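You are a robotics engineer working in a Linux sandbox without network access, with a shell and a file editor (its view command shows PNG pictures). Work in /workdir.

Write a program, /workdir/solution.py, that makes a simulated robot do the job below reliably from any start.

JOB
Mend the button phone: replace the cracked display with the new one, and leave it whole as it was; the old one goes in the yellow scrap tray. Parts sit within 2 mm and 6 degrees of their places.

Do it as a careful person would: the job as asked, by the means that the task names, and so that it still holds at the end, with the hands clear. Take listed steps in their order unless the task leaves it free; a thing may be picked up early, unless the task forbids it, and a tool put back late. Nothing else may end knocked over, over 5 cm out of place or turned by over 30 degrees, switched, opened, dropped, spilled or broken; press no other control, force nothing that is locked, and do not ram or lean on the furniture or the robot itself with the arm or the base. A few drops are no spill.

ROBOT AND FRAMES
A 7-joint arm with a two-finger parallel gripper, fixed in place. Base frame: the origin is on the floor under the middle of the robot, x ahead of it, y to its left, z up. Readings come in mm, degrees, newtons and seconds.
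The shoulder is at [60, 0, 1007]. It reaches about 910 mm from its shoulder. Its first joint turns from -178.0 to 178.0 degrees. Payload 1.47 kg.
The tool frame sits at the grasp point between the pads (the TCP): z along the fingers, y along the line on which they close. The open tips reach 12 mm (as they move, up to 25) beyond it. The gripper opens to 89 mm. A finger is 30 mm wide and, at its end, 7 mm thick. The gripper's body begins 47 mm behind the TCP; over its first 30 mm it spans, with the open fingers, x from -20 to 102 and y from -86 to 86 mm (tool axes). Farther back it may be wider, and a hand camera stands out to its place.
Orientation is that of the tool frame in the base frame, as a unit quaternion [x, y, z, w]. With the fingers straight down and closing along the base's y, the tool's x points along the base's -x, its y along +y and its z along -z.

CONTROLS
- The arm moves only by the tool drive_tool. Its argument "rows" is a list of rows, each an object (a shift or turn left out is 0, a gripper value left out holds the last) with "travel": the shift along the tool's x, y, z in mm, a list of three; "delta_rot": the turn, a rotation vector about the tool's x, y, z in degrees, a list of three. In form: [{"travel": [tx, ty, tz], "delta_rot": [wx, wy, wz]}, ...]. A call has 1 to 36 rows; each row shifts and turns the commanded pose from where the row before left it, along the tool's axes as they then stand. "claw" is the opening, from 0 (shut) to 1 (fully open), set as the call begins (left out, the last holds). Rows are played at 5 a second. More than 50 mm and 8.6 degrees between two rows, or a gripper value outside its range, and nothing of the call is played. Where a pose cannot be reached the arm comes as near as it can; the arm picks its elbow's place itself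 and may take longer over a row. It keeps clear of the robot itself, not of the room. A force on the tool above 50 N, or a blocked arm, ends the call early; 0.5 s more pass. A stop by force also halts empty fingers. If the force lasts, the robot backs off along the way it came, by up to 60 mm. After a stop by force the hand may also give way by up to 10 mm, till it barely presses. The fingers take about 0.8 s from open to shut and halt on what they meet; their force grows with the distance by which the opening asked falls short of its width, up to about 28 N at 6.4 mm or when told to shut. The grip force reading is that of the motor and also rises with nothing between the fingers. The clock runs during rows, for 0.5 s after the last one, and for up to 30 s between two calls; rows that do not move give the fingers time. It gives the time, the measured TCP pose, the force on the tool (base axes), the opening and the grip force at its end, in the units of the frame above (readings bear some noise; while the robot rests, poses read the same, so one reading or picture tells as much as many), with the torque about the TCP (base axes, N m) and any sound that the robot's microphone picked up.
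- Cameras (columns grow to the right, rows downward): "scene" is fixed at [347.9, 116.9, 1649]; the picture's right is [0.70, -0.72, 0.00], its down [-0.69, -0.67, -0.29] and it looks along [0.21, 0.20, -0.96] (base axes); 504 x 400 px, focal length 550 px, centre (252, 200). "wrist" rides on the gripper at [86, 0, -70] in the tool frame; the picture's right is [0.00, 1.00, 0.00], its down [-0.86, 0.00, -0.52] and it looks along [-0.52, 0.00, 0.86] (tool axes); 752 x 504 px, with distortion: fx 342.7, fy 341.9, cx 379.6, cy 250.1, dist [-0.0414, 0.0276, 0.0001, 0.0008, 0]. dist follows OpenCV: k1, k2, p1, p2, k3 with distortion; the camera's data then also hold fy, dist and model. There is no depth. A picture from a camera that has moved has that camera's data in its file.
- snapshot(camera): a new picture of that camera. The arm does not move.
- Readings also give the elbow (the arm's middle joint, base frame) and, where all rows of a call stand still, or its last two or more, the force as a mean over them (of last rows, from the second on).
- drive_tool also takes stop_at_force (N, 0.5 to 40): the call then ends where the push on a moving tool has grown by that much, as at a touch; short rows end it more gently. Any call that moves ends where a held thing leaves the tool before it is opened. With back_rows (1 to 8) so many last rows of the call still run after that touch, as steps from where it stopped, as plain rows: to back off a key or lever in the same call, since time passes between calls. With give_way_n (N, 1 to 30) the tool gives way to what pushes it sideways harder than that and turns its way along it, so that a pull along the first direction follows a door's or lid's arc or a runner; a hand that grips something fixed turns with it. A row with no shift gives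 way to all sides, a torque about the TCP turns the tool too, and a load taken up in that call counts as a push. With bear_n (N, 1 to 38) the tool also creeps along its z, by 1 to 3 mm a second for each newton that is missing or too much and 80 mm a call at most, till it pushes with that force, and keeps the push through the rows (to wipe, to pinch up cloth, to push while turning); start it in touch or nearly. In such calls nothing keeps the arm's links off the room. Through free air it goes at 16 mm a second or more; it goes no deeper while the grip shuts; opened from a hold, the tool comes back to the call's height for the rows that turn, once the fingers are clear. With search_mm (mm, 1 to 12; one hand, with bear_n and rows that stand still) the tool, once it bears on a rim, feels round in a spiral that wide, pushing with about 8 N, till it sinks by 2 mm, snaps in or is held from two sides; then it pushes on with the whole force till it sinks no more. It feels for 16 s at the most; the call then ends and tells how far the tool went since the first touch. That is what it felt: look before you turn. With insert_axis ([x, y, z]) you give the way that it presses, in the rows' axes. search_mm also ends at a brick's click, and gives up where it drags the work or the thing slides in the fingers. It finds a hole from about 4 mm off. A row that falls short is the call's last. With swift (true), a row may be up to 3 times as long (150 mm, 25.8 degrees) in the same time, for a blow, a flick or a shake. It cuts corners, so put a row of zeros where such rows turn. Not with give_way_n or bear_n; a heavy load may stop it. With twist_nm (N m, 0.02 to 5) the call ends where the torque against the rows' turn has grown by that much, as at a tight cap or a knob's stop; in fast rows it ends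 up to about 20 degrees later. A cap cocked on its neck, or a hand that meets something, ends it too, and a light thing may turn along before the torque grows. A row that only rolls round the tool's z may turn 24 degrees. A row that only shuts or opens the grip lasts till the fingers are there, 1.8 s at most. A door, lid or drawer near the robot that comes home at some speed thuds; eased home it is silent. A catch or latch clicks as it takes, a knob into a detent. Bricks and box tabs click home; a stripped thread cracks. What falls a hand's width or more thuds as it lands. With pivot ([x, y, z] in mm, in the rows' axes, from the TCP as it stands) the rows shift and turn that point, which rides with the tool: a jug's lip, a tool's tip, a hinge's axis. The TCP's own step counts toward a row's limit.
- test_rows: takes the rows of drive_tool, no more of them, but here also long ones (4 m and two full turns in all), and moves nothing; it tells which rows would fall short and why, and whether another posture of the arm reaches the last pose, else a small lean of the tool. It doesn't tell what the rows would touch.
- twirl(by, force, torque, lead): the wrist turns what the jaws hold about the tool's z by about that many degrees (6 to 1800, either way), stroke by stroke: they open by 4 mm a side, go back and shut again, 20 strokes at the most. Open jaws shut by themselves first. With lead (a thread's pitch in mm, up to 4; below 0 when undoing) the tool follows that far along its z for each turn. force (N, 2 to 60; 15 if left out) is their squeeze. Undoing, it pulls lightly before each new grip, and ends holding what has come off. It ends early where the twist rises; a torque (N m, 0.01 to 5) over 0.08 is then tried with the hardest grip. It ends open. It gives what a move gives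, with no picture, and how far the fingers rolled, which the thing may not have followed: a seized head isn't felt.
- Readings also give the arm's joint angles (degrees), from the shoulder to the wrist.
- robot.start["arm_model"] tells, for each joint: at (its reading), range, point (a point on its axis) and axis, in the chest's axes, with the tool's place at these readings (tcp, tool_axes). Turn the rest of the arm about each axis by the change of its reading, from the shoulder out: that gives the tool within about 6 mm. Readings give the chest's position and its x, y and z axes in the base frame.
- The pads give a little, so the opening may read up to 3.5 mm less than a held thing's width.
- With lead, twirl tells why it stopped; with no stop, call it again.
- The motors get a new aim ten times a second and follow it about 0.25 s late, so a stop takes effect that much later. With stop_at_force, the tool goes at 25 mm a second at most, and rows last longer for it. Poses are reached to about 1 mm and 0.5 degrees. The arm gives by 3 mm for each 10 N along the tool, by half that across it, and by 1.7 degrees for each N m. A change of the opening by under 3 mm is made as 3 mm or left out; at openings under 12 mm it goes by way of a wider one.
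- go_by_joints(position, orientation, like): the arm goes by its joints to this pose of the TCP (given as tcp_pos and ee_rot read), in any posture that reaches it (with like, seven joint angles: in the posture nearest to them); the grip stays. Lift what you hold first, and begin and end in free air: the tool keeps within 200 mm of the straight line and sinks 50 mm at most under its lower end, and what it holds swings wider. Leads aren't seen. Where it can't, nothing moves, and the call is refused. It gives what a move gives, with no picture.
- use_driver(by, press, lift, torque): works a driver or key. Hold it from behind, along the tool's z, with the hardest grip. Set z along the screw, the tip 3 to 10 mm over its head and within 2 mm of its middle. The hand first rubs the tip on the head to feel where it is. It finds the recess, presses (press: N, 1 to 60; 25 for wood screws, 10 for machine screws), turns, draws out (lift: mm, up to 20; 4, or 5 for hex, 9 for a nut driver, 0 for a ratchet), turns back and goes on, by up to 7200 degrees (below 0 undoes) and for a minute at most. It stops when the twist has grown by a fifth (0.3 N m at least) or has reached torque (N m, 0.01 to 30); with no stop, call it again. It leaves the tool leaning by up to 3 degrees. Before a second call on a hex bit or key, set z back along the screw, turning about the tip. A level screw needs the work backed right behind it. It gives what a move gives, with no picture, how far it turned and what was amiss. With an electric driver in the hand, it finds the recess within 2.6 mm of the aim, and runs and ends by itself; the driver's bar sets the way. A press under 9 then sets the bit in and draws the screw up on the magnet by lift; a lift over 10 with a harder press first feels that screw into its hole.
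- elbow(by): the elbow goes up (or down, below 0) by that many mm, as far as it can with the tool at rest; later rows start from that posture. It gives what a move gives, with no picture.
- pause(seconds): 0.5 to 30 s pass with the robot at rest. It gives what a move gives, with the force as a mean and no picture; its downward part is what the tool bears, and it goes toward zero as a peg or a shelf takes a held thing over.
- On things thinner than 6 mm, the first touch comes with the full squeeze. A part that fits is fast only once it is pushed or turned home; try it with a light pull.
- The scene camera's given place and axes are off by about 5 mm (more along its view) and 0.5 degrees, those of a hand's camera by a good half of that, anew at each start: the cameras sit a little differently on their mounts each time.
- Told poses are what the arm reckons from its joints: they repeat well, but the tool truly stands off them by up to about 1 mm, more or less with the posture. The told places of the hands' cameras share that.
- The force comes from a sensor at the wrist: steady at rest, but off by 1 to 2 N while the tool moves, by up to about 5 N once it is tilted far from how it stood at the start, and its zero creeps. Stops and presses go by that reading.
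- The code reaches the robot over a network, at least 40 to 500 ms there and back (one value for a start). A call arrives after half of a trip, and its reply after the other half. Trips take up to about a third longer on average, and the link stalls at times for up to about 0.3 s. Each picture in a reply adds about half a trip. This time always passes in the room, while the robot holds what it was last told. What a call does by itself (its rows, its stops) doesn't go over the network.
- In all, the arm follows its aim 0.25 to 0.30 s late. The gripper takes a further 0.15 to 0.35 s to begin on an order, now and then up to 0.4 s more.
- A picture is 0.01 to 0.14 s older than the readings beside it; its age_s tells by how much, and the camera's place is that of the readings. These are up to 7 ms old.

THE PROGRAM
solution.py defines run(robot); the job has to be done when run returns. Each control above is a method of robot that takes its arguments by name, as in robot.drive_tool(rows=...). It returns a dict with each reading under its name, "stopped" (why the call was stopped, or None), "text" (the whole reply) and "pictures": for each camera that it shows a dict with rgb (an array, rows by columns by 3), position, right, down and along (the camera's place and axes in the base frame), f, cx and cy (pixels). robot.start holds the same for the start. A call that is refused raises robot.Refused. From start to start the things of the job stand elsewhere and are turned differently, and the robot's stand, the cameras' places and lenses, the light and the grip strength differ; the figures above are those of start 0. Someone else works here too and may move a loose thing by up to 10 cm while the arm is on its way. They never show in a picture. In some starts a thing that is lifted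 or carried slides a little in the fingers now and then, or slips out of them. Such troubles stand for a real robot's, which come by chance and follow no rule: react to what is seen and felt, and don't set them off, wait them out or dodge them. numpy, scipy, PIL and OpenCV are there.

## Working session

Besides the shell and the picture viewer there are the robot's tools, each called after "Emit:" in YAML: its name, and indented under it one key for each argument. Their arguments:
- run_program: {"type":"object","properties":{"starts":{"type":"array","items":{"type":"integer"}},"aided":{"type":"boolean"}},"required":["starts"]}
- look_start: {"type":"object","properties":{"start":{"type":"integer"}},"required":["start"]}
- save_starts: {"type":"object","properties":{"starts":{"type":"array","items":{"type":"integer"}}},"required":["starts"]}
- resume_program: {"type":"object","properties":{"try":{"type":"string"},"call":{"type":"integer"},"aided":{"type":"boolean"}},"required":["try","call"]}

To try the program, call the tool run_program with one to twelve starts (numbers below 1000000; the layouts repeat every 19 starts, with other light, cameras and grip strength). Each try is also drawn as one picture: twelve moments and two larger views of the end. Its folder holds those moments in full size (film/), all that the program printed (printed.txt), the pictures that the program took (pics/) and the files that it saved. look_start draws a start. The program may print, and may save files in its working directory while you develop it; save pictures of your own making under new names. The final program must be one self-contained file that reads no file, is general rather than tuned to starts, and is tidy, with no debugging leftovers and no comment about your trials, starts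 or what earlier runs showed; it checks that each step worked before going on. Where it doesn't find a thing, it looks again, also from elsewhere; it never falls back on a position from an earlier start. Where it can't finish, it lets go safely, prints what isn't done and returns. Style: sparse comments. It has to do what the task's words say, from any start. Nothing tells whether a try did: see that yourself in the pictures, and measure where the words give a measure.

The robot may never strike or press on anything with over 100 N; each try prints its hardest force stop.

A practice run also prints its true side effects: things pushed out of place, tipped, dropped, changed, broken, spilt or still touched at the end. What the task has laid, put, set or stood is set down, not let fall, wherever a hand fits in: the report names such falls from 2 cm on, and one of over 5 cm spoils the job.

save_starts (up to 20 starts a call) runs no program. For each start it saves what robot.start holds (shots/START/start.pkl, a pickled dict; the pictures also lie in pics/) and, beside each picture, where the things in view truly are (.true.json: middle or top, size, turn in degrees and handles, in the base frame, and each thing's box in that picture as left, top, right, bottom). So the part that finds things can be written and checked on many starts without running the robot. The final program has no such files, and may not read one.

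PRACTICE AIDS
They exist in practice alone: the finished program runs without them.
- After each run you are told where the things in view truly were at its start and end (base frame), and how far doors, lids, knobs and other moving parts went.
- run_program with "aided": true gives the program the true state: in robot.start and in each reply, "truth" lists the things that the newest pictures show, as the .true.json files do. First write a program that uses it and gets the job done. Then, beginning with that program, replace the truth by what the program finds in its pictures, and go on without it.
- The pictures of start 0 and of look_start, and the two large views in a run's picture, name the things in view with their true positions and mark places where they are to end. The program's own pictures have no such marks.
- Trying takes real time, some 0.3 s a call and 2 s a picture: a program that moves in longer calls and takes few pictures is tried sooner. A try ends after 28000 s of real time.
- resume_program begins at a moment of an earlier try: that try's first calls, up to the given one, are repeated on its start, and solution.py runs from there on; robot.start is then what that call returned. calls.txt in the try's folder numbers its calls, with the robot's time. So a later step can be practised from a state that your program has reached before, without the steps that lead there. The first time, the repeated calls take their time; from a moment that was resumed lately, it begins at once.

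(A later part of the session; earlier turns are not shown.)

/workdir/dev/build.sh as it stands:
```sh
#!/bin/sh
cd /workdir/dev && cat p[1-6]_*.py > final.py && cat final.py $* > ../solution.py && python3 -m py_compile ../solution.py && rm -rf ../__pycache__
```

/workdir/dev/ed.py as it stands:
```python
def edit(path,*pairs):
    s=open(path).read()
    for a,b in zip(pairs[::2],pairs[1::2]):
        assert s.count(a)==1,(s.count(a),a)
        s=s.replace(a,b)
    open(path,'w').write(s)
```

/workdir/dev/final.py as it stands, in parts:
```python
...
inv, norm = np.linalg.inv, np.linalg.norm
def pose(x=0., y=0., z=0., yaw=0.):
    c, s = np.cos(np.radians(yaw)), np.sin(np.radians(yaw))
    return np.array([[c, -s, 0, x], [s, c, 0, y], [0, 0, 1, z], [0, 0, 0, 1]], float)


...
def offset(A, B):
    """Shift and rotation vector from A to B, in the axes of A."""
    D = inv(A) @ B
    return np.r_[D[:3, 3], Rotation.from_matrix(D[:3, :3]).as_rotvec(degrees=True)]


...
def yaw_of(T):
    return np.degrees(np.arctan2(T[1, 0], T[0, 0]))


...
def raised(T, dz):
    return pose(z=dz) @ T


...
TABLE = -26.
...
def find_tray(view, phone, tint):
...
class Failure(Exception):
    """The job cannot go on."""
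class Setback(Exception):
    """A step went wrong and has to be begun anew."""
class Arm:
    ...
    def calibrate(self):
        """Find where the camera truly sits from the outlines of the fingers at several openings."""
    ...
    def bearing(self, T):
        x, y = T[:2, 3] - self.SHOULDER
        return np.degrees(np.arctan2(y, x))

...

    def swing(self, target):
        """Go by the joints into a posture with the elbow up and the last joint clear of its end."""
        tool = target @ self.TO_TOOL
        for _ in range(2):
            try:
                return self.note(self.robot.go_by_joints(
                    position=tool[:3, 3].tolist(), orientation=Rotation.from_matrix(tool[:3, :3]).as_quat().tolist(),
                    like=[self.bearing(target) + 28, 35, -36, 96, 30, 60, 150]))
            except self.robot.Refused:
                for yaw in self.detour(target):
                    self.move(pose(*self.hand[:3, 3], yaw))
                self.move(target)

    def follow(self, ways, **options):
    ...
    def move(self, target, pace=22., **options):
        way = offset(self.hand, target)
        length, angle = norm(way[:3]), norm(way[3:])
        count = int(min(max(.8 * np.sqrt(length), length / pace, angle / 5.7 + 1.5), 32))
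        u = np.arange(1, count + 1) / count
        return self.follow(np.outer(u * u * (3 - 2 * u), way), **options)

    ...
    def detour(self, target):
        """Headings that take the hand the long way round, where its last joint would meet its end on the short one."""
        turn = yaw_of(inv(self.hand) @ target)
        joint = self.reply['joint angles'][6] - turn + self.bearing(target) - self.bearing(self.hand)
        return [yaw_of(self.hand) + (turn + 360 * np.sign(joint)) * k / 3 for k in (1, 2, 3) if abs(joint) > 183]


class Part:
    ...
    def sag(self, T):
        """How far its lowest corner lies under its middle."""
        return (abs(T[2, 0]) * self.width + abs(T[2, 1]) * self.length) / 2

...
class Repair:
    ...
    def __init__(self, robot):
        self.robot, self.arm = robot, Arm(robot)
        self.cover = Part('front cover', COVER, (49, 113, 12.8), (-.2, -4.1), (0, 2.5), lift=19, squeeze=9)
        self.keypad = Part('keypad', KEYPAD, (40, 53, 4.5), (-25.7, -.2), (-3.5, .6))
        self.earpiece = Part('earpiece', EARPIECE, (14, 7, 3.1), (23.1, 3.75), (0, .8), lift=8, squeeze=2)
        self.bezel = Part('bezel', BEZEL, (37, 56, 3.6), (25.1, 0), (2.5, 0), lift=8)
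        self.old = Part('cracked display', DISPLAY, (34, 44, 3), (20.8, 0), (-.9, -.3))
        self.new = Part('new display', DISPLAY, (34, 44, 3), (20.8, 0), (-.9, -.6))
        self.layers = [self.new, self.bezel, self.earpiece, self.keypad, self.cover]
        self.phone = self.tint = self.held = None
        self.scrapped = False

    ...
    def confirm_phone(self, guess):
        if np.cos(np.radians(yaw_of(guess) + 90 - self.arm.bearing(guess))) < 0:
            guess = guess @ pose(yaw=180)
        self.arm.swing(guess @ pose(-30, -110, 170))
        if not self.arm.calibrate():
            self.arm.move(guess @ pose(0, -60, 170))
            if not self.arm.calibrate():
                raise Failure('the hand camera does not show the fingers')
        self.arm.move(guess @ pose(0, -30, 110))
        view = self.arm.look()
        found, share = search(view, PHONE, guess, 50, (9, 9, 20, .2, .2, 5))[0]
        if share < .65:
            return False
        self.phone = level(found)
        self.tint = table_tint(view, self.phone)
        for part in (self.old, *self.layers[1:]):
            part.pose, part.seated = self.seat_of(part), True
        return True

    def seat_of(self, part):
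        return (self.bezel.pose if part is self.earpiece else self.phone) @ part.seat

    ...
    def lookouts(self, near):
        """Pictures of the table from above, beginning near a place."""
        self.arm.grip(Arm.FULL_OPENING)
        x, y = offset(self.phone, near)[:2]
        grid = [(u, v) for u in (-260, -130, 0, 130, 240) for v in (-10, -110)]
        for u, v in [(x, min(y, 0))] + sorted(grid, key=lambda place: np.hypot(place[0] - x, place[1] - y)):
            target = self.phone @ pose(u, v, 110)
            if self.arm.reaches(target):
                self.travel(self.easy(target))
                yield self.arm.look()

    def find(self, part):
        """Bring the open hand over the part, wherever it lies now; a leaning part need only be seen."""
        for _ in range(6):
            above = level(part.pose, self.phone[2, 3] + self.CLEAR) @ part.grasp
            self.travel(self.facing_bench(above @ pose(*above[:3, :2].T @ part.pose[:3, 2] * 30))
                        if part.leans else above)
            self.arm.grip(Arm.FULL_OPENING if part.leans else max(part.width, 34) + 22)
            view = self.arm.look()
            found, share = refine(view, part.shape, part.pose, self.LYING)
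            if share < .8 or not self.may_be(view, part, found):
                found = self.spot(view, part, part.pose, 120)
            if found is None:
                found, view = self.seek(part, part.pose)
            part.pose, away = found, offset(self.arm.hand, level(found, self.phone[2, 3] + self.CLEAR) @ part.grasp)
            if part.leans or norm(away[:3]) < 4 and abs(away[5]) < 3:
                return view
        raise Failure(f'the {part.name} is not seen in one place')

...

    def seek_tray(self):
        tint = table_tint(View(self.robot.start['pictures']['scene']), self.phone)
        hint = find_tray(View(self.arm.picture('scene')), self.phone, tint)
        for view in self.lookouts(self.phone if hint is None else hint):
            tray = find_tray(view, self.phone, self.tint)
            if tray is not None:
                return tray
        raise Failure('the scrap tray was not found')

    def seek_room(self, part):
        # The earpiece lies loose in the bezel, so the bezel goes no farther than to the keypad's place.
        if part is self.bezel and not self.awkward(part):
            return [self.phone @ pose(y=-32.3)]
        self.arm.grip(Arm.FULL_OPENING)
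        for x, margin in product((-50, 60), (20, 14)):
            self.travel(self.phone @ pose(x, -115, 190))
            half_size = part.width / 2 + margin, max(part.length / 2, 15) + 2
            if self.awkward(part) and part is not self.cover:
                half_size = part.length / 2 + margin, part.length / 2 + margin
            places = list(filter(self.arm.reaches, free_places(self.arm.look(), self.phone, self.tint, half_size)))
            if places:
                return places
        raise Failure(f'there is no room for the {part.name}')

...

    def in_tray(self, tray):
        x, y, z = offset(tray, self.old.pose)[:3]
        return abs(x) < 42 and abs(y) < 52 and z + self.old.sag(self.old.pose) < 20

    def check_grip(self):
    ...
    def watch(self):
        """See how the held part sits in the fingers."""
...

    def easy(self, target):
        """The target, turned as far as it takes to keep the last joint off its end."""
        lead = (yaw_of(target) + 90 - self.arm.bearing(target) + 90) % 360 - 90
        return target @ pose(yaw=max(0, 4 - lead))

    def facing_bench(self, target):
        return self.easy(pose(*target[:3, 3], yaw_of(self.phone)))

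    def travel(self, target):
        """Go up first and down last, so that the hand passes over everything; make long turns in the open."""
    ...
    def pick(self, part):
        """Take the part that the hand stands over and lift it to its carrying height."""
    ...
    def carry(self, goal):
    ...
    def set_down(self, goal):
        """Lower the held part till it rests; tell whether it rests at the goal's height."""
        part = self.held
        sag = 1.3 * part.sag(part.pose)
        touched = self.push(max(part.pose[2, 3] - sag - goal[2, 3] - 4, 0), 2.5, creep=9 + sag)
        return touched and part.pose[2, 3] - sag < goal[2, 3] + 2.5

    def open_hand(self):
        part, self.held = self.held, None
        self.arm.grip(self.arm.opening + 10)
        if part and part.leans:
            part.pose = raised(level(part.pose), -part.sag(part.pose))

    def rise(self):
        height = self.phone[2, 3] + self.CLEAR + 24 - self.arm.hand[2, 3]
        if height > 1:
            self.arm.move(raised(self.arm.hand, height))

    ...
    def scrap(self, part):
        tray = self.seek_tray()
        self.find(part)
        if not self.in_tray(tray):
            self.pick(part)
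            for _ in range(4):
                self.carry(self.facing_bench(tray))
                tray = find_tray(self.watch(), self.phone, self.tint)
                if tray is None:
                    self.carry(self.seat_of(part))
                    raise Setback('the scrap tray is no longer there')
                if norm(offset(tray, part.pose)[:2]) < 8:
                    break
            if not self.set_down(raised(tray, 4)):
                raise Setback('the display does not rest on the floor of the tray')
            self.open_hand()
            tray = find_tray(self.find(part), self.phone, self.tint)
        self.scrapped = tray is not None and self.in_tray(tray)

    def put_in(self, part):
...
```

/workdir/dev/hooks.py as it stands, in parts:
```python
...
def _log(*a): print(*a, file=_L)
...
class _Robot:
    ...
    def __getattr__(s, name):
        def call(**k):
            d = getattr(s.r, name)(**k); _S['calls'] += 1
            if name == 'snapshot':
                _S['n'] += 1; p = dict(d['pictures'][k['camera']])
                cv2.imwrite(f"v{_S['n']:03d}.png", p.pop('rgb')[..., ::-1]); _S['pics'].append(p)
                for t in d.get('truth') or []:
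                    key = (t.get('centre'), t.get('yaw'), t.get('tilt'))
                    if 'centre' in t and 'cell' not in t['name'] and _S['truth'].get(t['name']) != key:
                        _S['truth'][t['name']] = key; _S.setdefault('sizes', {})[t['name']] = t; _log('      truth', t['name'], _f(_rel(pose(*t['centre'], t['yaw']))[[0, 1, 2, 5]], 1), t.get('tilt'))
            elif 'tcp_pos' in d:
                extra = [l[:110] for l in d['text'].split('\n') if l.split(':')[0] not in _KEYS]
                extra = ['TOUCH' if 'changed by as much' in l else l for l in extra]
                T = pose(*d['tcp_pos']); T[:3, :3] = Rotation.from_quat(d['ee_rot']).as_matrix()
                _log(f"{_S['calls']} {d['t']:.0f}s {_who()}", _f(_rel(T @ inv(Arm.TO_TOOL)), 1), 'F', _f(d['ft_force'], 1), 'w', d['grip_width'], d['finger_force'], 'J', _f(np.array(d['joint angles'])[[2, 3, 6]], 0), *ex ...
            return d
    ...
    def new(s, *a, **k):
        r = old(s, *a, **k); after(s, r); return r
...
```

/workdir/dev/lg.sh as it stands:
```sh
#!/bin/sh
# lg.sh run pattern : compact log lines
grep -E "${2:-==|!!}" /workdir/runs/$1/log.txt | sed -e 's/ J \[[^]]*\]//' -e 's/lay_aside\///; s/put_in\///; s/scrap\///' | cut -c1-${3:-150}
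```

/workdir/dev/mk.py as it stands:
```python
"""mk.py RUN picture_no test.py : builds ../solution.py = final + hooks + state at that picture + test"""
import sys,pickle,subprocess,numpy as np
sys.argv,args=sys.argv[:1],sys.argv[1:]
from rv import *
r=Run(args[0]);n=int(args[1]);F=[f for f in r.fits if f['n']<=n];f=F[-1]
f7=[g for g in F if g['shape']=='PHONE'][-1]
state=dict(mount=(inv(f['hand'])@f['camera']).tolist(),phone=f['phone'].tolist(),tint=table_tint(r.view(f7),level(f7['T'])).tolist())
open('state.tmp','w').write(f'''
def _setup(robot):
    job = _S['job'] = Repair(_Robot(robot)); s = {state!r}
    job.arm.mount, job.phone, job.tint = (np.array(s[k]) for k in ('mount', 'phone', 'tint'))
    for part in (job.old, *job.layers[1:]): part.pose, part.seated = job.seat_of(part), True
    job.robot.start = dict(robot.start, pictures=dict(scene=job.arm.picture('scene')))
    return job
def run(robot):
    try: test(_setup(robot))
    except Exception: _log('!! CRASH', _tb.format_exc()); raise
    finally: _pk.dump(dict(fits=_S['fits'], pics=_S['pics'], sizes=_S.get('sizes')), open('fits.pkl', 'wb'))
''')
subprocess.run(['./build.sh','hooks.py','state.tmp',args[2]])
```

```bash
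cd /workdir/dev && cp p5_arm.py old/p5_c.py && cp p6_job.py old/p6_c.py && python3 - <<'E'
from ed import edit
edit('p5_arm.py', '''    def swing(self, target):
        """Go by the joints into a posture with the elbow up and the last joint clear of its end."""
        tool = target @ self.TO_TOOL
        for _ in range(2):
            try:
''', '''    def easy(self, target, margin=4):
        """The target, turned as far as it takes to keep the last joint off its end."""
        lead = (yaw_of(target) + 180 - self.bearing(target)) % 360 - 90
        return target @ pose(yaw=max(0, margin - lead))

    def swing(self, target):
        """Go by the joints to the target's place, into a posture with the elbow up and a little to the left."""
        for margin in (4, 20, 45, 90):
            tool = self.easy(target, margin) @ self.TO_TOOL
            try:
''', '''            except self.robot.Refused:
                for yaw in self.detour(target):
                    self.move(pose(*self.hand[:3, 3], yaw))
                self.move(target)
''', '''            except self.robot.Refused:
                continue
        raise Failure('the arm finds no way to the bench')
''')
edit('p6_job.py', '''        self.arm.swing(guess @ pose(-30, -110, 170))
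        if not self.arm.calibrate():
            self.arm.move(guess @ pose(0, -60, 170))
            if not self.arm.calibrate():
                raise Failure('the hand camera does not show the fingers')
''', '''        self.arm.swing(guess @ pose(0, -20, 170))
        for x, y in ((-30, -110), (0, -60), (60, -130)):
            self.arm.move(self.arm.easy(guess @ pose(x, y, 170)))
            if self.arm.calibrate():
                break
        else:
            raise Failure('the hand camera does not show the fingers')
''', '''                self.travel(self.easy(target))''', '''                self.travel(self.arm.easy(target))''',
'''    def easy(self, target):
        """The target, turned as far as it takes to keep the last joint off its end."""
        lead = (yaw_of(target) + 90 - self.arm.bearing(target) + 90) % 360 - 90
        return target @ pose(yaw=max(0, 4 - lead))

''', '', '''        return self.easy(pose(''', '''        return self.arm.easy(pose(''',
'''            self.travel(self.phone @ pose(x, -115, 190))''', '''            self.travel(self.arm.easy(self.phone @ pose(x, -115, 190)))''',
'''        self.phone = self.tint = self.held = None''', '''        self.phone = self.tray = self.tint = self.held = None''',
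'''wherever it lies now; a leaning part need only be seen."""''', '''wherever it lies now; one that leans or is scrap need only be seen."""''',
'''            if part.leans or norm(away[:3]) < 4''', '''            if part.leans or self.in_tray(part) or norm(away[:3]) < 4''',
'''            tray = find_tray(view, self.phone, self.tint)
            if tray is not None:
                return tray
''', '''            if self.see_tray(view):
                return
''', '''    def seek_tray(self):
''', '''    def see_tray(self, view):
        self.tray = find_tray(view, self.phone, self.tint)
        return self.tray is not None

    def seek_tray(self):
''', '''    def in_tray(self, tray):
        x, y, z = offset(tray, self.old.pose)[:3]
        return abs(x) < 42 and abs(y) < 52 and z + self.old.sag(self.old.pose) < 20
''', '''    def in_tray(self, part):
        if part is not self.old or self.tray is None:
            return False
        x, y, z = offset(self.tray, part.pose)[:3]
        return abs(x) < 42 and abs(y) < 52 and z + part.sag(part.pose) < 20
''', '''        tray = self.seek_tray()
        self.find(part)
        if not self.in_tray(tray):
            self.pick(part)
            for _ in range(4):
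                self.carry(self.facing_bench(tray))
                tray = find_tray(self.watch(), self.phone, self.tint)
                if tray is None:
                    self.carry(self.seat_of(part))
                    raise Setback('the scrap tray is no longer there')
                if norm(offset(tray, part.pose)[:2]) < 8:
                    break
            if not self.set_down(raised(tray, 4)):
                raise Setback('the display does not rest on the floor of the tray')
            self.open_hand()
            tray = find_tray(self.find(part), self.phone, self.tint)
        self.scrapped = tray is not None and self.in_tray(tray)
''', '''        self.seek_tray()
        self.find(part)
        if not self.in_tray(part):
            self.pick(part)
            for slack in (8, 8, 12, 18):
                self.carry(self.facing_bench(self.tray))
                if not self.see_tray(self.watch()) or norm(offset(self.tray, part.pose)[:2]) < slack:
                    break
            if self.tray is None or norm(offset(self.tray, part.pose)[:2]) > slack:
                self.carry(self.seat_of(part))
                raise Setback('the scrap tray is not under the hand')
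            if not self.set_down(raised(self.tray, 4)):
                raise Setback('the display does not rest on the floor of the tray')
            self.open_hand()
            self.see_tray(self.find(part))
        self.scrapped = self.in_tray(part)
''')
edit('hooks.py', "[[2, 3, 6]]", "[[0, 1, 2, 4, 6]]")
E
./build.sh hooks.py; awk 'length>120' final.py
```

```text
(no output)
```

Emit:
run_program:
  starts: [37,56,39,40,41,42,43,44]
  aided: true

```text
start 37: the program ran to its end; ended at 442 s after 203 calls; force stops 0; side effects: none; picture: runs/024_start37/film.png
truly, at the start (base frame, mm): new display middle [574.0, 283.0, 753.0], turned -61.0 degrees; display bezel middle [441.0, 398.0, 769.0], turned -45.0 degrees; keypad middle [405.0, 362.0, 771.0], turned -45.0 degrees; front cover middle [423.0, 380.0, 768.0], turned -45.0 degrees; cracked display middle [438.0, 395.0, 768.0], turned -45.0 degrees; yellow scrap tray top [310.0, 493.0, 744.0], turned -45.0 degrees; scrap tray middle [310.0, 493.0, 751.0], turned -45.0 degrees
truly, at the end (base frame, mm): new display middle [438.0, 395.0, 768.0], turned -45.0 degrees; display bezel middle [441.0, 398.0, 769.0], turned -45.0 degrees; keypad middle [404.0, 362.0, 771.0], turned -45.0 degrees; front cover middle [423.0, 380.0, 768.0], turned -45.0 degrees; cracked display middle [309.0, 492.0, 746.0], turned -23.0 degrees; yellow scrap tray top [310.0, 493.0, 744.0], turned -45.0 degrees; scrap tray middle [310.0, 493.0, 751.0], turned -45.0 degrees; display rest middle [545.0, 223.0, 745.0], turned -61.0 degrees; button phone leaflet middle [601.0, 502.0, 873.0], turned -46.0 degrees; round cell middle [666.0, 138.0, 776.0], turned -45.0 degrees; torch lens middle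 [596.0, 51.0, 746.0], turned -45.0 degrees; round cell middle [693.0, 165.0, 776.0], turned -45.0 degrees; round cell middle [692.0, 113.0, 776.0], turned -45.0 degrees; round cell middle [718.0, 140.0, 776.0], turned -45.0 degrees

start 56: the program ran to its end; ended at 404 s after 204 calls; force stops 0; side effects: none; picture: runs/024_start56/film.png
truly, at the start (base frame, mm): new display middle [574.0, 283.0, 753.0], turned -61.0 degrees; keypad middle [405.0, 362.0, 771.0], turned -45.0 degrees; front cover middle [423.0, 380.0, 768.0], turned -45.0 degrees; cracked display middle [438.0, 395.0, 768.0], turned -45.0 degrees; yellow scrap tray top [310.0, 493.0, 744.0], turned -45.0 degrees; torch lens middle [596.0, 51.0, 746.0], turned -45.0 degrees; port cover middle [646.0, 2.0, 744.0], turned -45.0 degrees; round cell middle [666.0, 138.0, 776.0], turned -45.0 degrees; round cell middle [692.0, 113.0, 776.0], turned -45.0 degrees; power button middle [692.0, -44.0, 745.0], turned -45.0 degrees; round cell middle [717.0, 88.0, 776.0], turned -45.0 degrees; round cell middle [742.0, 62.0, 776.0], turned -45.0 degrees; round cell middle [693.0, 165.0, 776.0], turned -45.0 degrees; round cell middle [718.0, 140.0, 776.0], turned -45.0 degrees; display rest middle [545.0, 223.0, 745.0], turned -61.0 degrees; round cell middle [768.0, 37.0, 776.0], turned -45.0 degrees
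truly, at the end (base frame, mm): new display middle [438.0, 395.0, 768.0], turned -45.0 degrees; display bezel middle [440.0, 398.0, 769.0], turned -45.0 degrees; keypad middle [405.0, 362.0, 771.0], turned -45.0 degrees; front cover middle [423.0, 380.0, 768.0], turned -45.0 degrees; cracked display middle [310.0, 494.0, 746.0], turned -23.0 degrees; yellow scrap tray top [310.0, 493.0, 744.0], turned -45.0 degrees; scrap tray middle [310.0, 493.0, 751.0], turned -45.0 degrees; display rest middle [545.0, 223.0, 745.0], turned -61.0 degrees; button phone leaflet middle [601.0, 502.0, 873.0], turned -46.0 degrees; round cell middle [666.0, 138.0, 776.0], turned -45.0 degrees; torch lens middle [596.0, 51.0, 746.0], turned -45.0 degrees; round cell middle [693.0, 165.0, 776.0], turned -45.0 degrees; round cell middle [692.0, 113.0, 776.0], turned -45.0 degrees; round cell middle [718.0, 140.0, 776.0], turned -45.0 degrees

start 39: the program ran to its end; ended at 439 s after 204 calls; force stops 0; side effects: none; picture: runs/024_start39/film.png
truly, at the start (base frame, mm): new display middle [652.0, 316.0, 753.0], turned -39.0 degrees; keypad middle [511.0, 398.0, 771.0], turned -45.0 degrees; front cover middle [529.0, 416.0, 768.0], turned -45.0 degrees; cracked display middle [544.0, 431.0, 768.0], turned -45.0 degrees; yellow scrap tray top [416.0, 529.0, 744.0], turned -45.0 degrees; torch lens middle [702.0, 87.0, 746.0], turned -45.0 degrees; port cover middle [752.0, 37.0, 744.0], turned -45.0 degrees; power button middle [798.0, -9.0, 745.0], turned -45.0 degrees; round cell middle [772.0, 174.0, 776.0], turned -45.0 degrees; round cell middle [798.0, 148.0, 776.0], turned -45.0 degrees; round cell middle [823.0, 123.0, 776.0], turned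 -45.0 degrees; display rest middle [647.0, 249.0, 745.0], turned -39.0 degrees; round cell middle [849.0, 97.0, 776.0], turned -45.0 degrees
truly, at the end (base frame, mm): new display middle [544.0, 430.0, 768.0], turned -45.0 degrees; display bezel middle [547.0, 433.0, 768.0], turned -45.0 degrees; keypad middle [511.0, 397.0, 771.0], turned -45.0 degrees; front cover middle [529.0, 416.0, 768.0], turned -45.0 degrees; cracked display middle [416.0, 529.0, 746.0], turned -30.0 degrees; yellow scrap tray top [416.0, 529.0, 744.0], turned -45.0 degrees; scrap tray middle [416.0, 529.0, 751.0], turned -45.0 degrees; display rest middle [647.0, 249.0, 745.0], turned -39.0 degrees; button phone leaflet middle [650.0, 588.0, 873.0], turned -47.0 degrees; round cell middle [772.0, 174.0, 776.0], turned -45.0 degrees; torch lens middle [702.0, 87.0, 746.0], turned -45.0 degrees; round cell middle [799.0, 201.0, 776.0], turned -45.0 degrees; round cell middle [798.0, 148.0, 776.0], turned -45.0 degrees; round cell middle [825.0, 175.0, 776.0], turned -45.0 degrees

start 40: the program ran to its end; ended at 420 s after 220 calls; force stops 0; side effects: none; picture: runs/024_start40/film.png
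truly, at the start (base frame, mm): new display middle [609.0, 237.0, 753.0], turned -44.0 degrees; display bezel middle [547.0, 363.0, 769.0], turned -45.0 degrees; keypad middle [511.0, 327.0, 771.0], turned -45.0 degrees; front cover middle [529.0, 345.0, 768.0], turned -45.0 degrees; cracked display middle [544.0, 360.0, 768.0], turned -45.0 degrees; yellow scrap tray top [416.0, 458.0, 744.0], turned -45.0 degrees; scrap tray middle [416.0, 458.0, 751.0], turned -45.0 degrees; display rest middle [598.0, 171.0, 745.0], turned -44.0 degrees; button phone leaflet middle [675.0, 483.0, 873.0], turned -44.0 degrees
truly, at the end (base frame, mm): new display middle [544.0, 360.0, 768.0], turned -45.0 degrees; display bezel middle [547.0, 363.0, 769.0], turned -45.0 degrees; keypad middle [511.0, 327.0, 771.0], turned -45.0 degrees; front cover middle [529.0, 345.0, 768.0], turned -45.0 degrees; cracked display middle [418.0, 455.0, 746.0], turned -34.0 degrees; yellow scrap tray top [416.0, 458.0, 744.0], turned -45.0 degrees; display rest middle [598.0, 171.0, 745.0], turned -44.0 degrees; scrap tray middle [416.0, 458.0, 751.0], turned -45.0 degrees; button phone leaflet middle [675.0, 483.0, 873.0], turned -44.0 degrees; round cell middle [772.0, 103.0, 776.0], turned -45.0 degrees; round cell middle [799.0, 130.0, 776.0], turned -45.0 degrees; round cell middle [798.0, 78.0, 776.0], turned -45.0 degrees; round cell middle [825.0, 104.0, 776.0], turned -45.0 degrees

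start 41: the program ran to its end; ended at 446 s after 210 calls; force stops 0; side effects: none; picture: runs/024_start41/film.png
truly, at the start (base frame, mm): new display middle [611.0, 294.0, 753.0], turned -47.0 degrees; display bezel middle [547.0, 363.0, 769.0], turned -45.0 degrees; keypad middle [511.0, 327.0, 771.0], turned -45.0 degrees; front cover middle [529.0, 345.0, 768.0], turned -45.0 degrees; cracked display middle [544.0, 360.0, 768.0], turned -45.0 degrees; yellow scrap tray top [416.0, 458.0, 744.0], turned -45.0 degrees; display rest middle [597.0, 229.0, 745.0], turned -47.0 degrees; torch lens middle [702.0, 16.0, 746.0], turned -45.0 degrees; round cell middle [772.0, 103.0, 776.0], turned -45.0 degrees; port cover middle [752.0, -33.0, 744.0], turned -45.0 degrees; round cell middle [798.0, 78.0, 776.0], turned -45.0 degrees; round cell middle [799.0, 130.0, 776.0], turned -45.0 degrees; round cell middle [823.0, 52.0, 776.0], turned -45.0 degrees; round cell middle [825.0, 104.0, 776.0], turned -45.0 degrees
truly, at the end (base frame, mm): new display middle [544.0, 360.0, 768.0], turned -45.0 degrees; display bezel middle [547.0, 363.0, 769.0], turned -45.0 degrees; keypad middle [511.0, 326.0, 771.0], turned -45.0 degrees; front cover middle [529.0, 345.0, 768.0], turned -45.0 degrees; cracked display middle [417.0, 457.0, 746.0], turned -34.0 degrees; yellow scrap tray top [416.0, 458.0, 744.0], turned -45.0 degrees; display rest middle [597.0, 229.0, 745.0], turned -47.0 degrees; scrap tray middle [416.0, 458.0, 751.0], turned -45.0 degrees; button phone leaflet middle [659.0, 509.0, 873.0], turned -42.0 degrees; round cell middle [772.0, 103.0, 776.0], turned -45.0 degrees; torch lens middle [702.0, 16.0, 746.0], turned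 -45.0 degrees; round cell middle [799.0, 130.0, 776.0], turned -45.0 degrees; round cell middle [798.0, 78.0, 776.0], turned -45.0 degrees; round cell middle [825.0, 104.0, 776.0], turned -45.0 degrees

start 42: the program ran to its end; ended at 526 s after 228 calls; force stops 0; side effects: none; picture: runs/024_start42/film.png
truly, at the start (base frame, mm): new display middle [594.0, 264.0, 753.0], turned -36.0 degrees; display bezel middle [511.0, 398.0, 769.0], turned -45.0 degrees; keypad middle [476.0, 362.0, 771.0], turned -45.0 degrees; front cover middle [494.0, 380.0, 768.0], turned -45.0 degrees; cracked display middle [508.0, 395.0, 768.0], turned -45.0 degrees; yellow scrap tray top [381.0, 493.0, 744.0], turned -45.0 degrees; scrap tray middle [381.0, 493.0, 751.0], turned -45.0 degrees; display rest middle [592.0, 197.0, 745.0], turned -36.0 degrees
truly, at the end (base frame, mm): new display middle [509.0, 395.0, 768.0], turned -45.0 degrees; display bezel middle [512.0, 398.0, 769.0], turned -45.0 degrees; keypad middle [476.0, 362.0, 771.0], turned -45.0 degrees; front cover middle [494.0, 380.0, 768.0], turned -45.0 degrees; cracked display middle [382.0, 493.0, 746.0], turned -29.0 degrees; yellow scrap tray top [381.0, 493.0, 744.0], turned -45.0 degrees; scrap tray middle [381.0, 493.0, 751.0], turned -45.0 degrees; display rest middle [592.0, 197.0, 745.0], turned -36.0 degrees; button phone leaflet middle [640.0, 520.0, 873.0], turned -45.0 degrees; round cell middle [737.0, 138.0, 776.0], turned -45.0 degrees; round cell middle [764.0, 165.0, 776.0], turned -45.0 degrees; round cell middle [789.0, 140.0, 776.0], turned -45.0 degrees
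Trying again: the keypad is no longer under the hand.

start 43: the program ran to its end; ended at 384 s after 208 calls; force stops 0; side effects: none; picture: runs/024_start43/film.png
truly, at the start (base frame, mm): new display middle [602.0, 303.0, 753.0], turned -43.0 degrees; display bezel middle [511.0, 398.0, 769.0], turned -45.0 degrees; keypad middle [476.0, 362.0, 771.0], turned -45.0 degrees; front cover middle [494.0, 380.0, 768.0], turned -45.0 degrees; cracked display middle [508.0, 395.0, 768.0], turned -45.0 degrees; yellow scrap tray top [381.0, 493.0, 744.0], turned -45.0 degrees; scrap tray middle [381.0, 493.0, 751.0], turned -45.0 degrees
truly, at the end (base frame, mm): new display middle [509.0, 395.0, 768.0], turned -45.0 degrees; display bezel middle [512.0, 398.0, 768.0], turned -45.0 degrees; keypad middle [476.0, 362.0, 771.0], turned -45.0 degrees; front cover middle [494.0, 380.0, 768.0], turned -45.0 degrees; cracked display middle [385.0, 488.0, 746.0], turned -30.0 degrees; yellow scrap tray top [381.0, 493.0, 744.0], turned -45.0 degrees; display rest middle [592.0, 237.0, 745.0], turned -43.0 degrees; scrap tray middle [381.0, 493.0, 751.0], turned -45.0 degrees; button phone leaflet middle [672.0, 479.0, 873.0], turned -46.0 degrees; round cell middle [737.0, 138.0, 776.0], turned -45.0 degrees; round cell middle [764.0, 165.0, 776.0], turned -45.0 degrees; round cell middle [762.0, 113.0, 776.0], turned -45.0 degrees; round cell middle [789.0, 140.0, 776.0], turned -45.0 degrees

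start 44: the program ran to its end; ended at 378 s after 210 calls; force stops 0; side effects: none; picture: runs/024_start44/film.png
truly, at the start (base frame, mm): new display middle [644.0, 312.0, 753.0], turned -48.0 degrees; display bezel middle [582.0, 398.0, 769.0], turned -45.0 degrees; keypad middle [546.0, 362.0, 771.0], turned -45.0 degrees; front cover middle [564.0, 380.0, 768.0], turned -45.0 degrees; cracked display middle [579.0, 395.0, 768.0], turned -45.0 degrees; yellow scrap tray top [451.0, 493.0, 744.0], turned -45.0 degrees; scrap tray middle [451.0, 493.0, 751.0], turned -45.0 degrees
truly, at the end (base frame, mm): new display middle [579.0, 395.0, 768.0], turned -45.0 degrees; display bezel middle [582.0, 399.0, 769.0], turned -45.0 degrees; keypad middle [546.0, 362.0, 771.0], turned -45.0 degrees; front cover middle [564.0, 380.0, 768.0], turned -45.0 degrees; cracked display middle [452.0, 494.0, 746.0], turned -35.0 degrees; yellow scrap tray top [451.0, 493.0, 744.0], turned -45.0 degrees; display rest middle [629.0, 247.0, 745.0], turned -48.0 degrees; scrap tray middle [451.0, 493.0, 751.0], turned -45.0 degrees; button phone leaflet middle [733.0, 494.0, 873.0], turned -48.0 degrees; round cell middle [808.0, 138.0, 776.0], turned -45.0 degrees; torch lens middle [738.0, 51.0, 746.0], turned -45.0 degrees; round cell middle [834.0, 165.0, 776.0], turned -45.0 degrees; round cell middle [833.0, 113.0, 776.0], turned -45.0 degrees; round cell middle [860.0, 140.0, 776.0], turned -45.0 degrees
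```

```bash
cd /workdir/dev && cat > jr.py <<'E'
import glob,re,sys,numpy as np
for f in sorted(glob.glob(f'/workdir/runs/{sys.argv[1]}*/log.txt')):
    t=open(f).read()
    J=np.array([[float(x) for x in m.split()] for m in re.findall(r' J \[([^\]]*)\]',t)])
    print(f[14:-8],'min',J.min(0),'max',J.max(0),'oor',t.count('out of reach'),'snap',t.count('snap'),re.findall(r'SETBACK \((.*),\)',t),re.findall(r'FAILURE.*|CRASH',t))
E
python3 jr.py 024; ./lg.sh 024_start42 "." 170 | grep -B14 -A22 SETBACK
```

```text
024_start37 min [  74.   11. -112.   11.  140.] max [157.  56. -56.  58. 168.] oor 0 snap 1 [] []
024_start39 min [ 53.  13. -70.  12. 138.] max [116.  61. -40.  42. 176.] oor 0 snap 1 [] []
024_start40 min [  62.   -1. -104.   -1.  131.] max [144.  52. -38.  47. 176.] oor 0 snap 1 [] []
024_start41 min [  61.   -1. -104.   -1.  137.] max [144.  55. -36.  46. 176.] oor 0 snap 1 [] []
024_start42 min [  66.    3. -101.    2.  125.] max [142.  54. -42.  52. 175.] oor 0 snap 1 ["'the keypad is no longer under the hand'"] []
024_start43 min [  69.    1. -102.    1.  133.] max [138.  61. -43.  65. 176.] oor 0 snap 1 [] []
024_start44 min [ 53.  17. -74.  18. 140.] max [115.  61. -43.  44. 168.] oor 0 snap 1 [] []
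024_start56 min [  75.   13. -110.   10.  138.] max [154.  57. -44.  65. 169.] oor 0 snap 1 [] []
== SEAT bezel True [0.04 0.10 -0.23 -0.02 -0.03 0.20]
   v51 check_earpiece/pocket_filled BEZEL 0.97 [0.04 25.20 -0.23 -0.02 -0.03 0.20] hand [-0.01 -2.35 -24.70 0.04 -0.21 -0.12] 
   v51 check_earpiece/pocket_filled EARPIECE 0.89 [-0.36 48.39 3.52 0.37 -0.07 0.85] hand [-0.29 20.83 -20.94 0.42 -0.25 0.53] 
== POCKET True
== STEP put_in keypad
158 363s rise [0.4 27.4 51.1 -0.1 0.2 0.3] F [0.3 -0.5 -0.2] w 46.4 0.0
159 366s find/travel [0.1 -132.6 51.1 -0.1 -0.0 -0.1] F [0.3 -0.1 -0.5] w 46.4 0.0
160 369s find [0.0 -132.6 51.1 -0.1 -0.0 -0.1] F [0.2 -0.1 -0.2] w 61.6 0.1
   v52 find KEYPAD 0.93 [0.00 -129.60 -26.22 0.06 0.08 0.04] hand [-0.06 3.18 -77.28 0.21 0.11 0.19] 
162 372s pick [0.0 -132.6 51.1 -0.1 -0.0 -0.1] F [0.4 0.2 -0.4] w 49.5 0.1
163 376s pick [-0.4 -133.4 4.2 0.2 0.2 -0.1] F [0.8 -0.2 -0.1] w 49.5 0.1
164 378s pick [0.2 -133.4 4.3 0.2 0.2 -0.1] F [0.2 -0.4 -0.4] w 49.5 0.1
      truth keypad [55.3 -161.4 -21.6 -0.1] 0
   v53 pick KEYPAD 0.05 [1.98 -129.82 -28.44 -4.94 -1.92 0.30] hand [1.88 3.42 -32.71 -5.13 -2.12 0.44] 
!! SETBACK ('the keypad is no longer under the hand',)
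166 381s let_go/open_hand [0.2 -133.4 4.3 0.2 0.2 -0.1] F [0.0 -0.5 -0.4] w 59.6 0.0
167 384s rise [0.6 -133.4 51.3 0.2 0.2 -0.1] F [0.5 0.0 -0.2] w 59.6 0.0
168 385s take_stock/find/travel [-0.2 -132.8 51.1 -0.1 -0.2 0.3] F [0.3 0.3 -0.5] w 59.6 0.0
169 387s take_stock/find [-0.2 -132.8 51.1 -0.1 -0.2 0.3] F [0.3 0.2 -0.3] w 62.5 0.1
   v54 take_stock/find KEYPAD 0.01 [-2.34 -127.10 -24.13 0.07 -0.30 -2.12] hand [-2.34 5.81 -75.18 0.15 -0.12 -2.44] 
   v54 take_stock/find/spot:search KEYPAD 0.86 [55.22 -159.97 -27.51 1.10 1.70 0.85] hand [55.02 -27.38 -78.80 1.19 1.88 0.52] [0.86 0.55 0.50 0.36 0.31]
   v54 take_stock/find/spot:search KEYPAD 0.86 [55.42 -160.55 -26.35 0.05 -0.82 0.04] hand [55.22 -27.96 -77.63 0.13 -0.63 -0.29] [0.86 0.53 0.49 0.39 0.27]
   v54 take_stock/find/spot:search KEYPAD 0.58 [0.19 -41.33 6.78 -3.87 -0.30 0.42] hand [0.77 91.52 -44.15 -3.79 -0.11 0.11] [0.58 0.53 0.53 0.44 0.44]
   v54 take_stock/find/spot:search KEYPAD 0.64 [0.22 -44.04 7.07 -0.86 -0.40 0.03] hand [0.78 88.81 -43.87 -0.78 -0.21 -0.29] [0.64 0.59 0.56 0.55 0.42]
171 394s take_stock/find/travel [54.1 -163.9 51.2 0.2 0.3 0.7] F [0.3 0.3 -0.3] w 62.5 0.0
172 396s take_stock/find [54.1 -163.8 51.2 0.2 0.3 0.7] F [0.3 0.2 -0.2] w 62.5 0.2
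   v55 take_stock/find KEYPAD 0.96 [55.05 -160.42 -26.68 0.52 -0.21 -0.04] hand [1.43 3.06 -77.93 0.28 -0.51 -0.76] 
== STEP put_in keypad
174 398s find/travel [55.9 -163.5 51.5 -0.2 -0.2 -0.0] F [0.1 -0.1 -0.5] w 62.5 0.0
175 400s find [55.8 -163.6 51.5 -0.2 -0.1 -0.0] F [-0.1 0.0 -0.4] w 62.5 0.0
   v56 find KEYPAD 0.94 [55.09 -160.34 -26.66 0.31 0.10 -0.01] hand [-0.94 3.54 -78.18 0.50 0.23 0.03] 
177 403s pick [55.8 -163.6 51.5 -0.2 -0.1 -0.0] F [0.0 -0.1 -0.5] w 49.5 0.1
178 407s pick [55.3 -163.5 4.3 0.0 0.1 -0.0] F [0.2 0.0 -0.1] w 49.5 0.0
   v57 pick KEYPAD 0.90 [55.33 -160.34 -26.43 0.10 0.17 0.20] hand [0.09 3.17 -30.77 0.06 0.03 0.24] 
180 411s pick [55.0 -163.7 -2.7 0.0 0.1 -0.0] F [0.4 -0.3 0.1] w 49.5 0.0
181 413s pick [54.6 -164.7 -1.4 0.0 0.1 -0.0] F [0.5 -0.4 0.2] w 49.5 0.1
182 415s pick [55.4 -163.5 -2.7 0.0 0.1 -0.0] F [0.7 0.0 0.0] w 49.5 0.1
```

```bash
cd /workdir/dev && ./lg.sh 024_start44 "." 130 | grep -E -A2 "STEP" | cut -c1-130; ./lg.sh 024_start44 "truth (keypad|front|ear|display bez)" ; cat p2_shapes.py
```

```text
== STEP lay_aside front cover
17 28s seek_room [-5.1 -24.9 109.5 0.3 -0.1 0.4] F [0.2 0.2 0.0] w 88.8 0.1
18 31s seek_room/travel [-5.5 -25.1 189.9 0.3 -0.1 0.4] F [0.4 0.0 -0.1] w 88.8 0.0
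--
== STEP lay_aside keypad
39 77s rise [-102.0 -132.1 51.1 0.0 0.0 0.2] F [0.3 0.5 0.0] w 59.1 0.0
40 78s seek_room [-102.0 -132.1 51.1 0.0 0.0 0.2] F [0.1 0.3 -0.1] w 88.8 0.0
--
== STEP lay_aside bezel
61 119s rise [-0.3 -134.5 51.0 -0.1 0.0 0.1] F [0.4 -0.4 -0.5] w 50.4 0.1
62 122s find/travel [0.1 28.2 51.0 -0.1 0.0 0.1] F [0.4 -0.4 -0.3] w 50.4 0.1
--
== STEP scrap cracked display
   v26 seek_tray:search TRAY 0.80 [-168.07 5.12 -27.05 0.03 -0.30 -179.90] hand [-167.53 35.06 -78.16 0.14 0.43 -179.87] [0.80 0.6
83 152s seek_tray/lookouts [-0.4 -29.5 51.2 -0.5 0.1 -0.0] F [0.2 0.1 -0.1] w 88.8 0.1
--
== STEP put_in new display
107 200s seek/lookouts [-160.2 0.2 50.8 0.1 -0.0 10.4] F [0.3 0.1 0.0] w 88.8 0.0
108 202s seek/lookouts/travel [-159.9 0.5 110.4 0.1 -0.0 10.4] F [0.3 -0.1 0.0] w 88.8 0.0
--
== STEP put_in bezel
132 245s rise [-0.1 19.7 51.1 -0.0 0.0 -0.0] F [0.5 -0.3 -0.5] w 44.5 0.1
133 247s find/travel [-0.5 -29.7 51.0 0.1 0.1 0.3] F [0.5 -0.1 0.1] w 44.5 0.1
--
== STEP put_in keypad
155 278s rise [0.4 27.3 50.7 -0.0 -0.1 0.3] F [0.3 -0.4 -0.3] w 46.5 0.0
156 281s find/travel [-1.1 -132.6 51.3 0.0 0.1 -0.2] F [0.4 -0.4 0.2] w 46.5 0.0
--
== STEP put_in front cover
181 320s rise [-0.4 -29.7 50.8 -0.0 -0.0 -0.2] F [0.2 0.1 0.0] w 50.4 0.0
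182 323s find/travel [-101.4 -132.7 51.6 0.2 0.1 0.3] F [0.3 0.0 -0.3] w 50.4 0.0
--
== STEP None None
209 376s travel [-1.5 -0.2 170.0 -0.1 -0.2 -0.3] F [0.6 -0.1 -0.1] w 70.8 0.0
210 378s travel [0.0 -99.4 169.6 0.1 -0.0 0.1] F [0.4 0.3 -0.2] w 70.8 0.1
      truth display bezel [582.0 398.0 769.0 -45.0] 0
      truth keypad [546.0 362.0 771.0 -45.0] 0
      truth front cover [564.0 380.0 768.0 -45.0] 0
      truth earpiece [0.4 46.3 5.3 -0.1] 0
      truth front cover [0.3 -1.8 24.3 -0.1] 0
      truth front cover [-101.6 -133.2 25.3 -0.1] 0
      truth front cover [-101.6 -133.2 -20.7 -0.1] 0
      truth keypad [0.3 -27.2 14.3 -0.1] 0
      truth keypad [-0.5 -131.2 15.3 -0.1] 0
      truth keypad [-0.5 -131.2 -21.7 -0.1] 0
      truth display bezel [0.4 23.7 9.3 -0.1] 0
      truth earpiece [1.1 47.0 13.3 -0.1] 0
      truth display bezel [0.3 -32.9 10.3 -0.1] 0
      truth earpiece [0.3 -10.2 13.3 -0.1] 0
      truth display bezel [0.3 -32.9 1.3 -0.1] 0
      truth earpiece [0.3 -10.2 4.3 -0.1] 0
      truth display bezel [-0.4 -33.3 10.1 -0.0] 0
      truth earpiece [-0.4 -10.6 13.1 -0.0] 0
      truth display bezel [-0.4 24.7 10.0 -0.0] 0
      truth earpiece [0.3 48.1 13.0 -0.0] 0
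      truth display bezel [1.0 24.9 10.5 -0.0] 0
      truth earpiece [1.0 47.5 13.5 -0.0] 0
      truth display bezel [0.1 24.0 10.3 0.0] 0
      truth earpiece [0.1 46.7 13.3 0.0] 0
      truth display bezel [-0.7 24.8 2.3 0.0] 0
      truth earpiece [0.0 48.1 5.3 0.0] 0
      truth keypad [-0.3 -130.8 16.2 0.0] 0
      truth keypad [0.3 -28.2 15.2 0.0] 0
      truth keypad [0.0 -27.0 15.2 0.1] 0
      truth keypad [0.8 -27.9 15.0 0.1] 0
      truth keypad [0.0 -27.2 15.1 0.1] 0
      truth keypad [0.1 -26.9 4.2 0.1] 0
      truth front cover [-100.9 -132.5 24.2 0.0] 0
      truth front cover [0.1 -1.6 25.2 0.0] 0
      truth front cover [0.7 -0.5 3.3 0.0] 0
      truth front cover [0.3 -1.4 1.3 0.0] 0


# A shape is a table of edge samples: point, direction, colour weights and the height of the wall below the point.
# The thing lies on the left of the direction, where the weighted colour is higher.
LIGHT, DARK, ANY = (.33, .34, .33), (-.33, -.34, -.33), (0, 0, 0)
RED, NOT_RED, GREEN, YELLOW = (.8, -.6, -.2), (-.8, .6, .2), (-.8, .8, 0), (.5, .3, -.8)


def line(a, b, colour, pitch=1.2, wall=0.):
    a, b = np.array(a, float), np.array(b, float)
    n = max(1, round(norm(b - a) / pitch))
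    return np.array([np.r_[a + (b - a) * (i + .5) / n, (b - a) / norm(b - a), colour, wall] for i in range(n)])


def arc(x, y, z, r, colour, n=12, start=0, span=360, wall=0.):
    angles = np.radians(start + span * (np.arange(n) + .5) / n)
    return np.array([[x + r * c, y + r * s, z, -s, c, 0, *colour, wall]
                     for c, s in zip(np.cos(angles), np.sin(angles))])


def box(half, y0, y1, z, colour, sides='nrfl', x=0., trim=1., pitch=1.2, wall=0.):
    """The near, right, far and left sides of a level rectangle."""
    x0, x1 = x - half, x + half
    ends = {'n': ((x0 + trim, y0, z), (x1 - trim, y0, z)), 'r': ((x1, y0 + trim, z), (x1, y1 - trim, z)),
            'f': ((x1 - trim, y1, z), (x0 + trim, y1, z)), 'l': ((x0, y1 - trim, z), (x0, y0 + trim, z))}
    return np.vstack([line(*ends[side], colour, pitch, wall) for side in sides])


def placed(T, shape):
    return np.c_[apply(T, shape[:, :3]), shape[:, 3:6] @ T[:3, :3].T, shape[:, 6:]]


def tip_depth(opening):
    """How far the fingertips reach beyond the TCP; they swing on links of 55 mm."""
    return np.sqrt(55. ** 2 - (opening / 2 - 9.) ** 2) - 30.


def finger_shape(opening):
    outline = [((0, 15.28, 32), (0, 15.28, 6), 1.3), ((0, 10, 0), (0, -10, 0), 1.3),
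               ((3, -14.75, .53), (6, -14.75, .53), .3), ((7, -15.28, 4), (7, -15.28, 14), 1.3),
               ((7.23, -13.96, 14), (7.23, -13.96, 29), 1.5)]
    return np.vstack([placed(pose(side * opening / 2, 0, 1.2 - tip_depth(opening)),
                             line(np.multiply(a, (side, 1, 1)), np.multiply(b, (side, 1, 1)), colour, pitch))
                      for side, colour in ((1, DARK), (-1, LIGHT)) for a, b, pitch in outline])


# The phone's frame lies in the middle of the board's top, a part's frame under the place where it is gripped.
TABLE = -26.
JIG = np.vstack([box(41.8, -83.9, 83.9, -19.9, NOT_RED, 'nrl', trim=5, pitch=6, wall=5.9),
                 arc(0, -63, -6.4, 4.05, RED, 24),
                 *(arc(x, y, -17.85, 3, LIGHT) for x in (-33.1, 33.1) for y in (-75.1, 75.1))])
BOARD = np.vstack([JIG, *(arc(x, y, 0, 2.55, RED) for x in (-11.95, 0, 11.95)
                          for y in (-13.25, -22.2, -30.15, -38.1, -46.1))])
DISPLAY = np.vstack([box(16.9, -22, 21.9, 3, LIGHT, 'rfl'), box(15.55, -16.4, 20.6, 3, DARK),
                     box(11.05, -21.65, -17.3, 3.2, YELLOW, pitch=.6)])
BEZEL = np.vstack([box(18.4, -28.05, 28.1, 3.6, ANY, 'nrl'), box(15.6, -20.85, 16.7, 3.6, ANY, 'nf'),
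                   box(8.55, 18.25, 27.7, 3.65, DARK, 'nrl', trim=2, pitch=.6)])
BEZEL_FACE = np.vstack([box(14, -24.5, 0, 3.6, ANY, 'n'), box(13.5, 18, 27, 3.6, ANY, 'rl', pitch=.7)])
EARPIECE = np.vstack([box(5.4, -2.15, 2.15, 3.3, LIGHT, trim=.7, pitch=.5),
                      box(7, -3.5, 3.5, 3.1, DARK, pitch=3, wall=3.1)])
KEYPAD = np.vstack([box(20.05, -26.35, 19.8, 4.5, ANY, 'rl', trim=4), box(20.05, -26.5, 19.8, 0, ANY, 'n', trim=15),
                    box(17, 19.8, 26.55, 5.1, ANY, 'f', pitch=2),
                    *(box(4, -23.65, 0, 5.75, DARK, 'n', x=x) for x in (-11.7, 0, 11.7)),
                    *(box(1.5, y - 2.45, y + 2.45, 9.5, LIGHT, 'nf', x=x, pitch=.75)
                      for x in (-11.7, 0, 11.7) for y in (2.05, -5.35, -12.7)),
                    box(1.52, -22.55, -17.65, 9.5, LIGHT, pitch=.75),
                    *(box(5.45, 6.8, 12.15, 9.3, colour, 'rfl', x=x, pitch=.8)
                      for x, colour in ((-11.7, GREEN), (11.7, RED))),
                    *(box(5.45, 12.8, 18.7, 9.3, DARK, 'f', x=x) for x in (-11.7, 11.7))])
COVER = np.vstack([box(24.45, -56.45, 56.45, 12.8, RED, trim=9, pitch=2, wall=12.7),
                   box(18.25, -50.4, -5.6, 12.8, NOT_RED, 'n', pitch=2), box(15, 4.45, 41, 12.8, NOT_RED, 'n', pitch=2),
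                   box(18.25, -50.4, -5.6, 12.8, ANY, 'rfl', pitch=2.5)])
PHONE = np.vstack([JIG, box(41.8, 0, 83.9, -19.9, NOT_RED, 'f', trim=5, pitch=6), placed(pose(z=-4), COVER[::2])])
TRAY = box(50, -60, 60, 20.2, YELLOW, trim=8, pitch=3, wall=3)
```

```bash
cd /workdir/dev && cat > xs.py <<'E'
def state(job, cover=(-101.6, -132.1), keypad=(-.3, -130.7)):
    job.find_phone = lambda: None
    job.scrapped = True; job.new.pose, job.new.seated = job.seat_of(job.new), True
    for part, at in ((job.cover, cover), (job.keypad, keypad)):
        if at: part.pose, part.seated = job.phone @ pose(*at, TABLE), False
E
cat xs.py > x3.py; cat >> x3.py <<'E'
def test(job):
    state(job); e = job.earpiece
    job.find(e); job.pick(e)
    place = job.phone @ pose(70, -120, TABLE, 35)
    job.carry(place); job.set_down(place); job.open_hand(); job.rise()
    e.pose = job.seat_of(e); e.seated = False
    _log('== TEST begins'); job.run()
E
grep -E "^   v[0-9]+ " ../runs/024_start44/log.txt | awk '{print $1,$2,$3}' | sed -n '55,75p' | tr '\n' ';'; python3 mk.py 024_start44 52 x3.py
```

```text
v48 put_in/align/watch BEZEL;v48 put_in/align/find_seat BOARD;v49 put_in/align/watch BEZEL;v49 put_in/align/find_seat BOARD;v50 put_in/align/watch BEZEL;v50 put_in/align/find_seat BOARD;v51 put_in/sits BEZEL;v51 put_in/sits/find_seat BOARD;v51 put_in/check_earpiece/pocket_filled BEZEL;v51 put_in/check_earpiece/pocket_filled EARPIECE;v52 put_in/find KEYPAD;v53 put_in/pick KEYPAD;v54 put_in/pick KEYPAD;v55 put_in/pick/watch KEYPAD;v56 put_in/align/watch KEYPAD;v56 put_in/align/find_seat JIG;v57 put_in/align/watch KEYPAD;v57 put_in/align/find_seat JIG;v58 put_in/align/watch KEYPAD;v58 put_in/align/find_seat JIG;v59 put_in/align/watch KEYPAD;
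```

Emit:
resume_program:
  try: "024_start44"
  call: 155
  aided: true

```text
start 44: the program ran to its end; ended at 671 s after 176 calls; force stops 0; side effects: none; picture: runs/025_start44/film.png
truly, at the start (base frame, mm): new display middle [644.0, 312.0, 753.0], turned -48.0 degrees; display bezel middle [582.0, 398.0, 769.0], turned -45.0 degrees; keypad middle [546.0, 362.0, 771.0], turned -45.0 degrees; front cover middle [564.0, 380.0, 768.0], turned -45.0 degrees; cracked display middle [579.0, 395.0, 768.0], turned -45.0 degrees; yellow scrap tray top [451.0, 493.0, 744.0], turned -45.0 degrees; scrap tray middle [451.0, 493.0, 751.0], turned -45.0 degrees
truly, at the end (base frame, mm): new display middle [579.0, 395.0, 768.0], turned -45.0 degrees; display bezel middle [582.0, 398.0, 768.0], turned -45.0 degrees; keypad middle [546.0, 362.0, 771.0], turned -45.0 degrees; front cover middle [564.0, 380.0, 768.0], turned -45.0 degrees; cracked display middle [452.0, 494.0, 746.0], turned -35.0 degrees; yellow scrap tray top [451.0, 493.0, 744.0], turned -45.0 degrees; display rest middle [633.0, 247.0, 745.0], turned -47.0 degrees; scrap tray middle [451.0, 493.0, 751.0], turned -45.0 degrees; button phone leaflet middle [733.0, 494.0, 873.0], turned -48.0 degrees; round cell middle [808.0, 138.0, 776.0], turned -45.0 degrees; torch lens middle [738.0, 51.0, 746.0], turned -45.0 degrees; round cell middle [834.0, 165.0, 776.0], turned -45.0 degrees; round cell middle [833.0, 113.0, 776.0], turned -45.0 degrees; round cell middle [860.0, 140.0, 776.0], turned -45.0 degrees
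Trying again: the fingers did not close on the earpiece.
Trying again: the fingers did not close on the earpiece.
```

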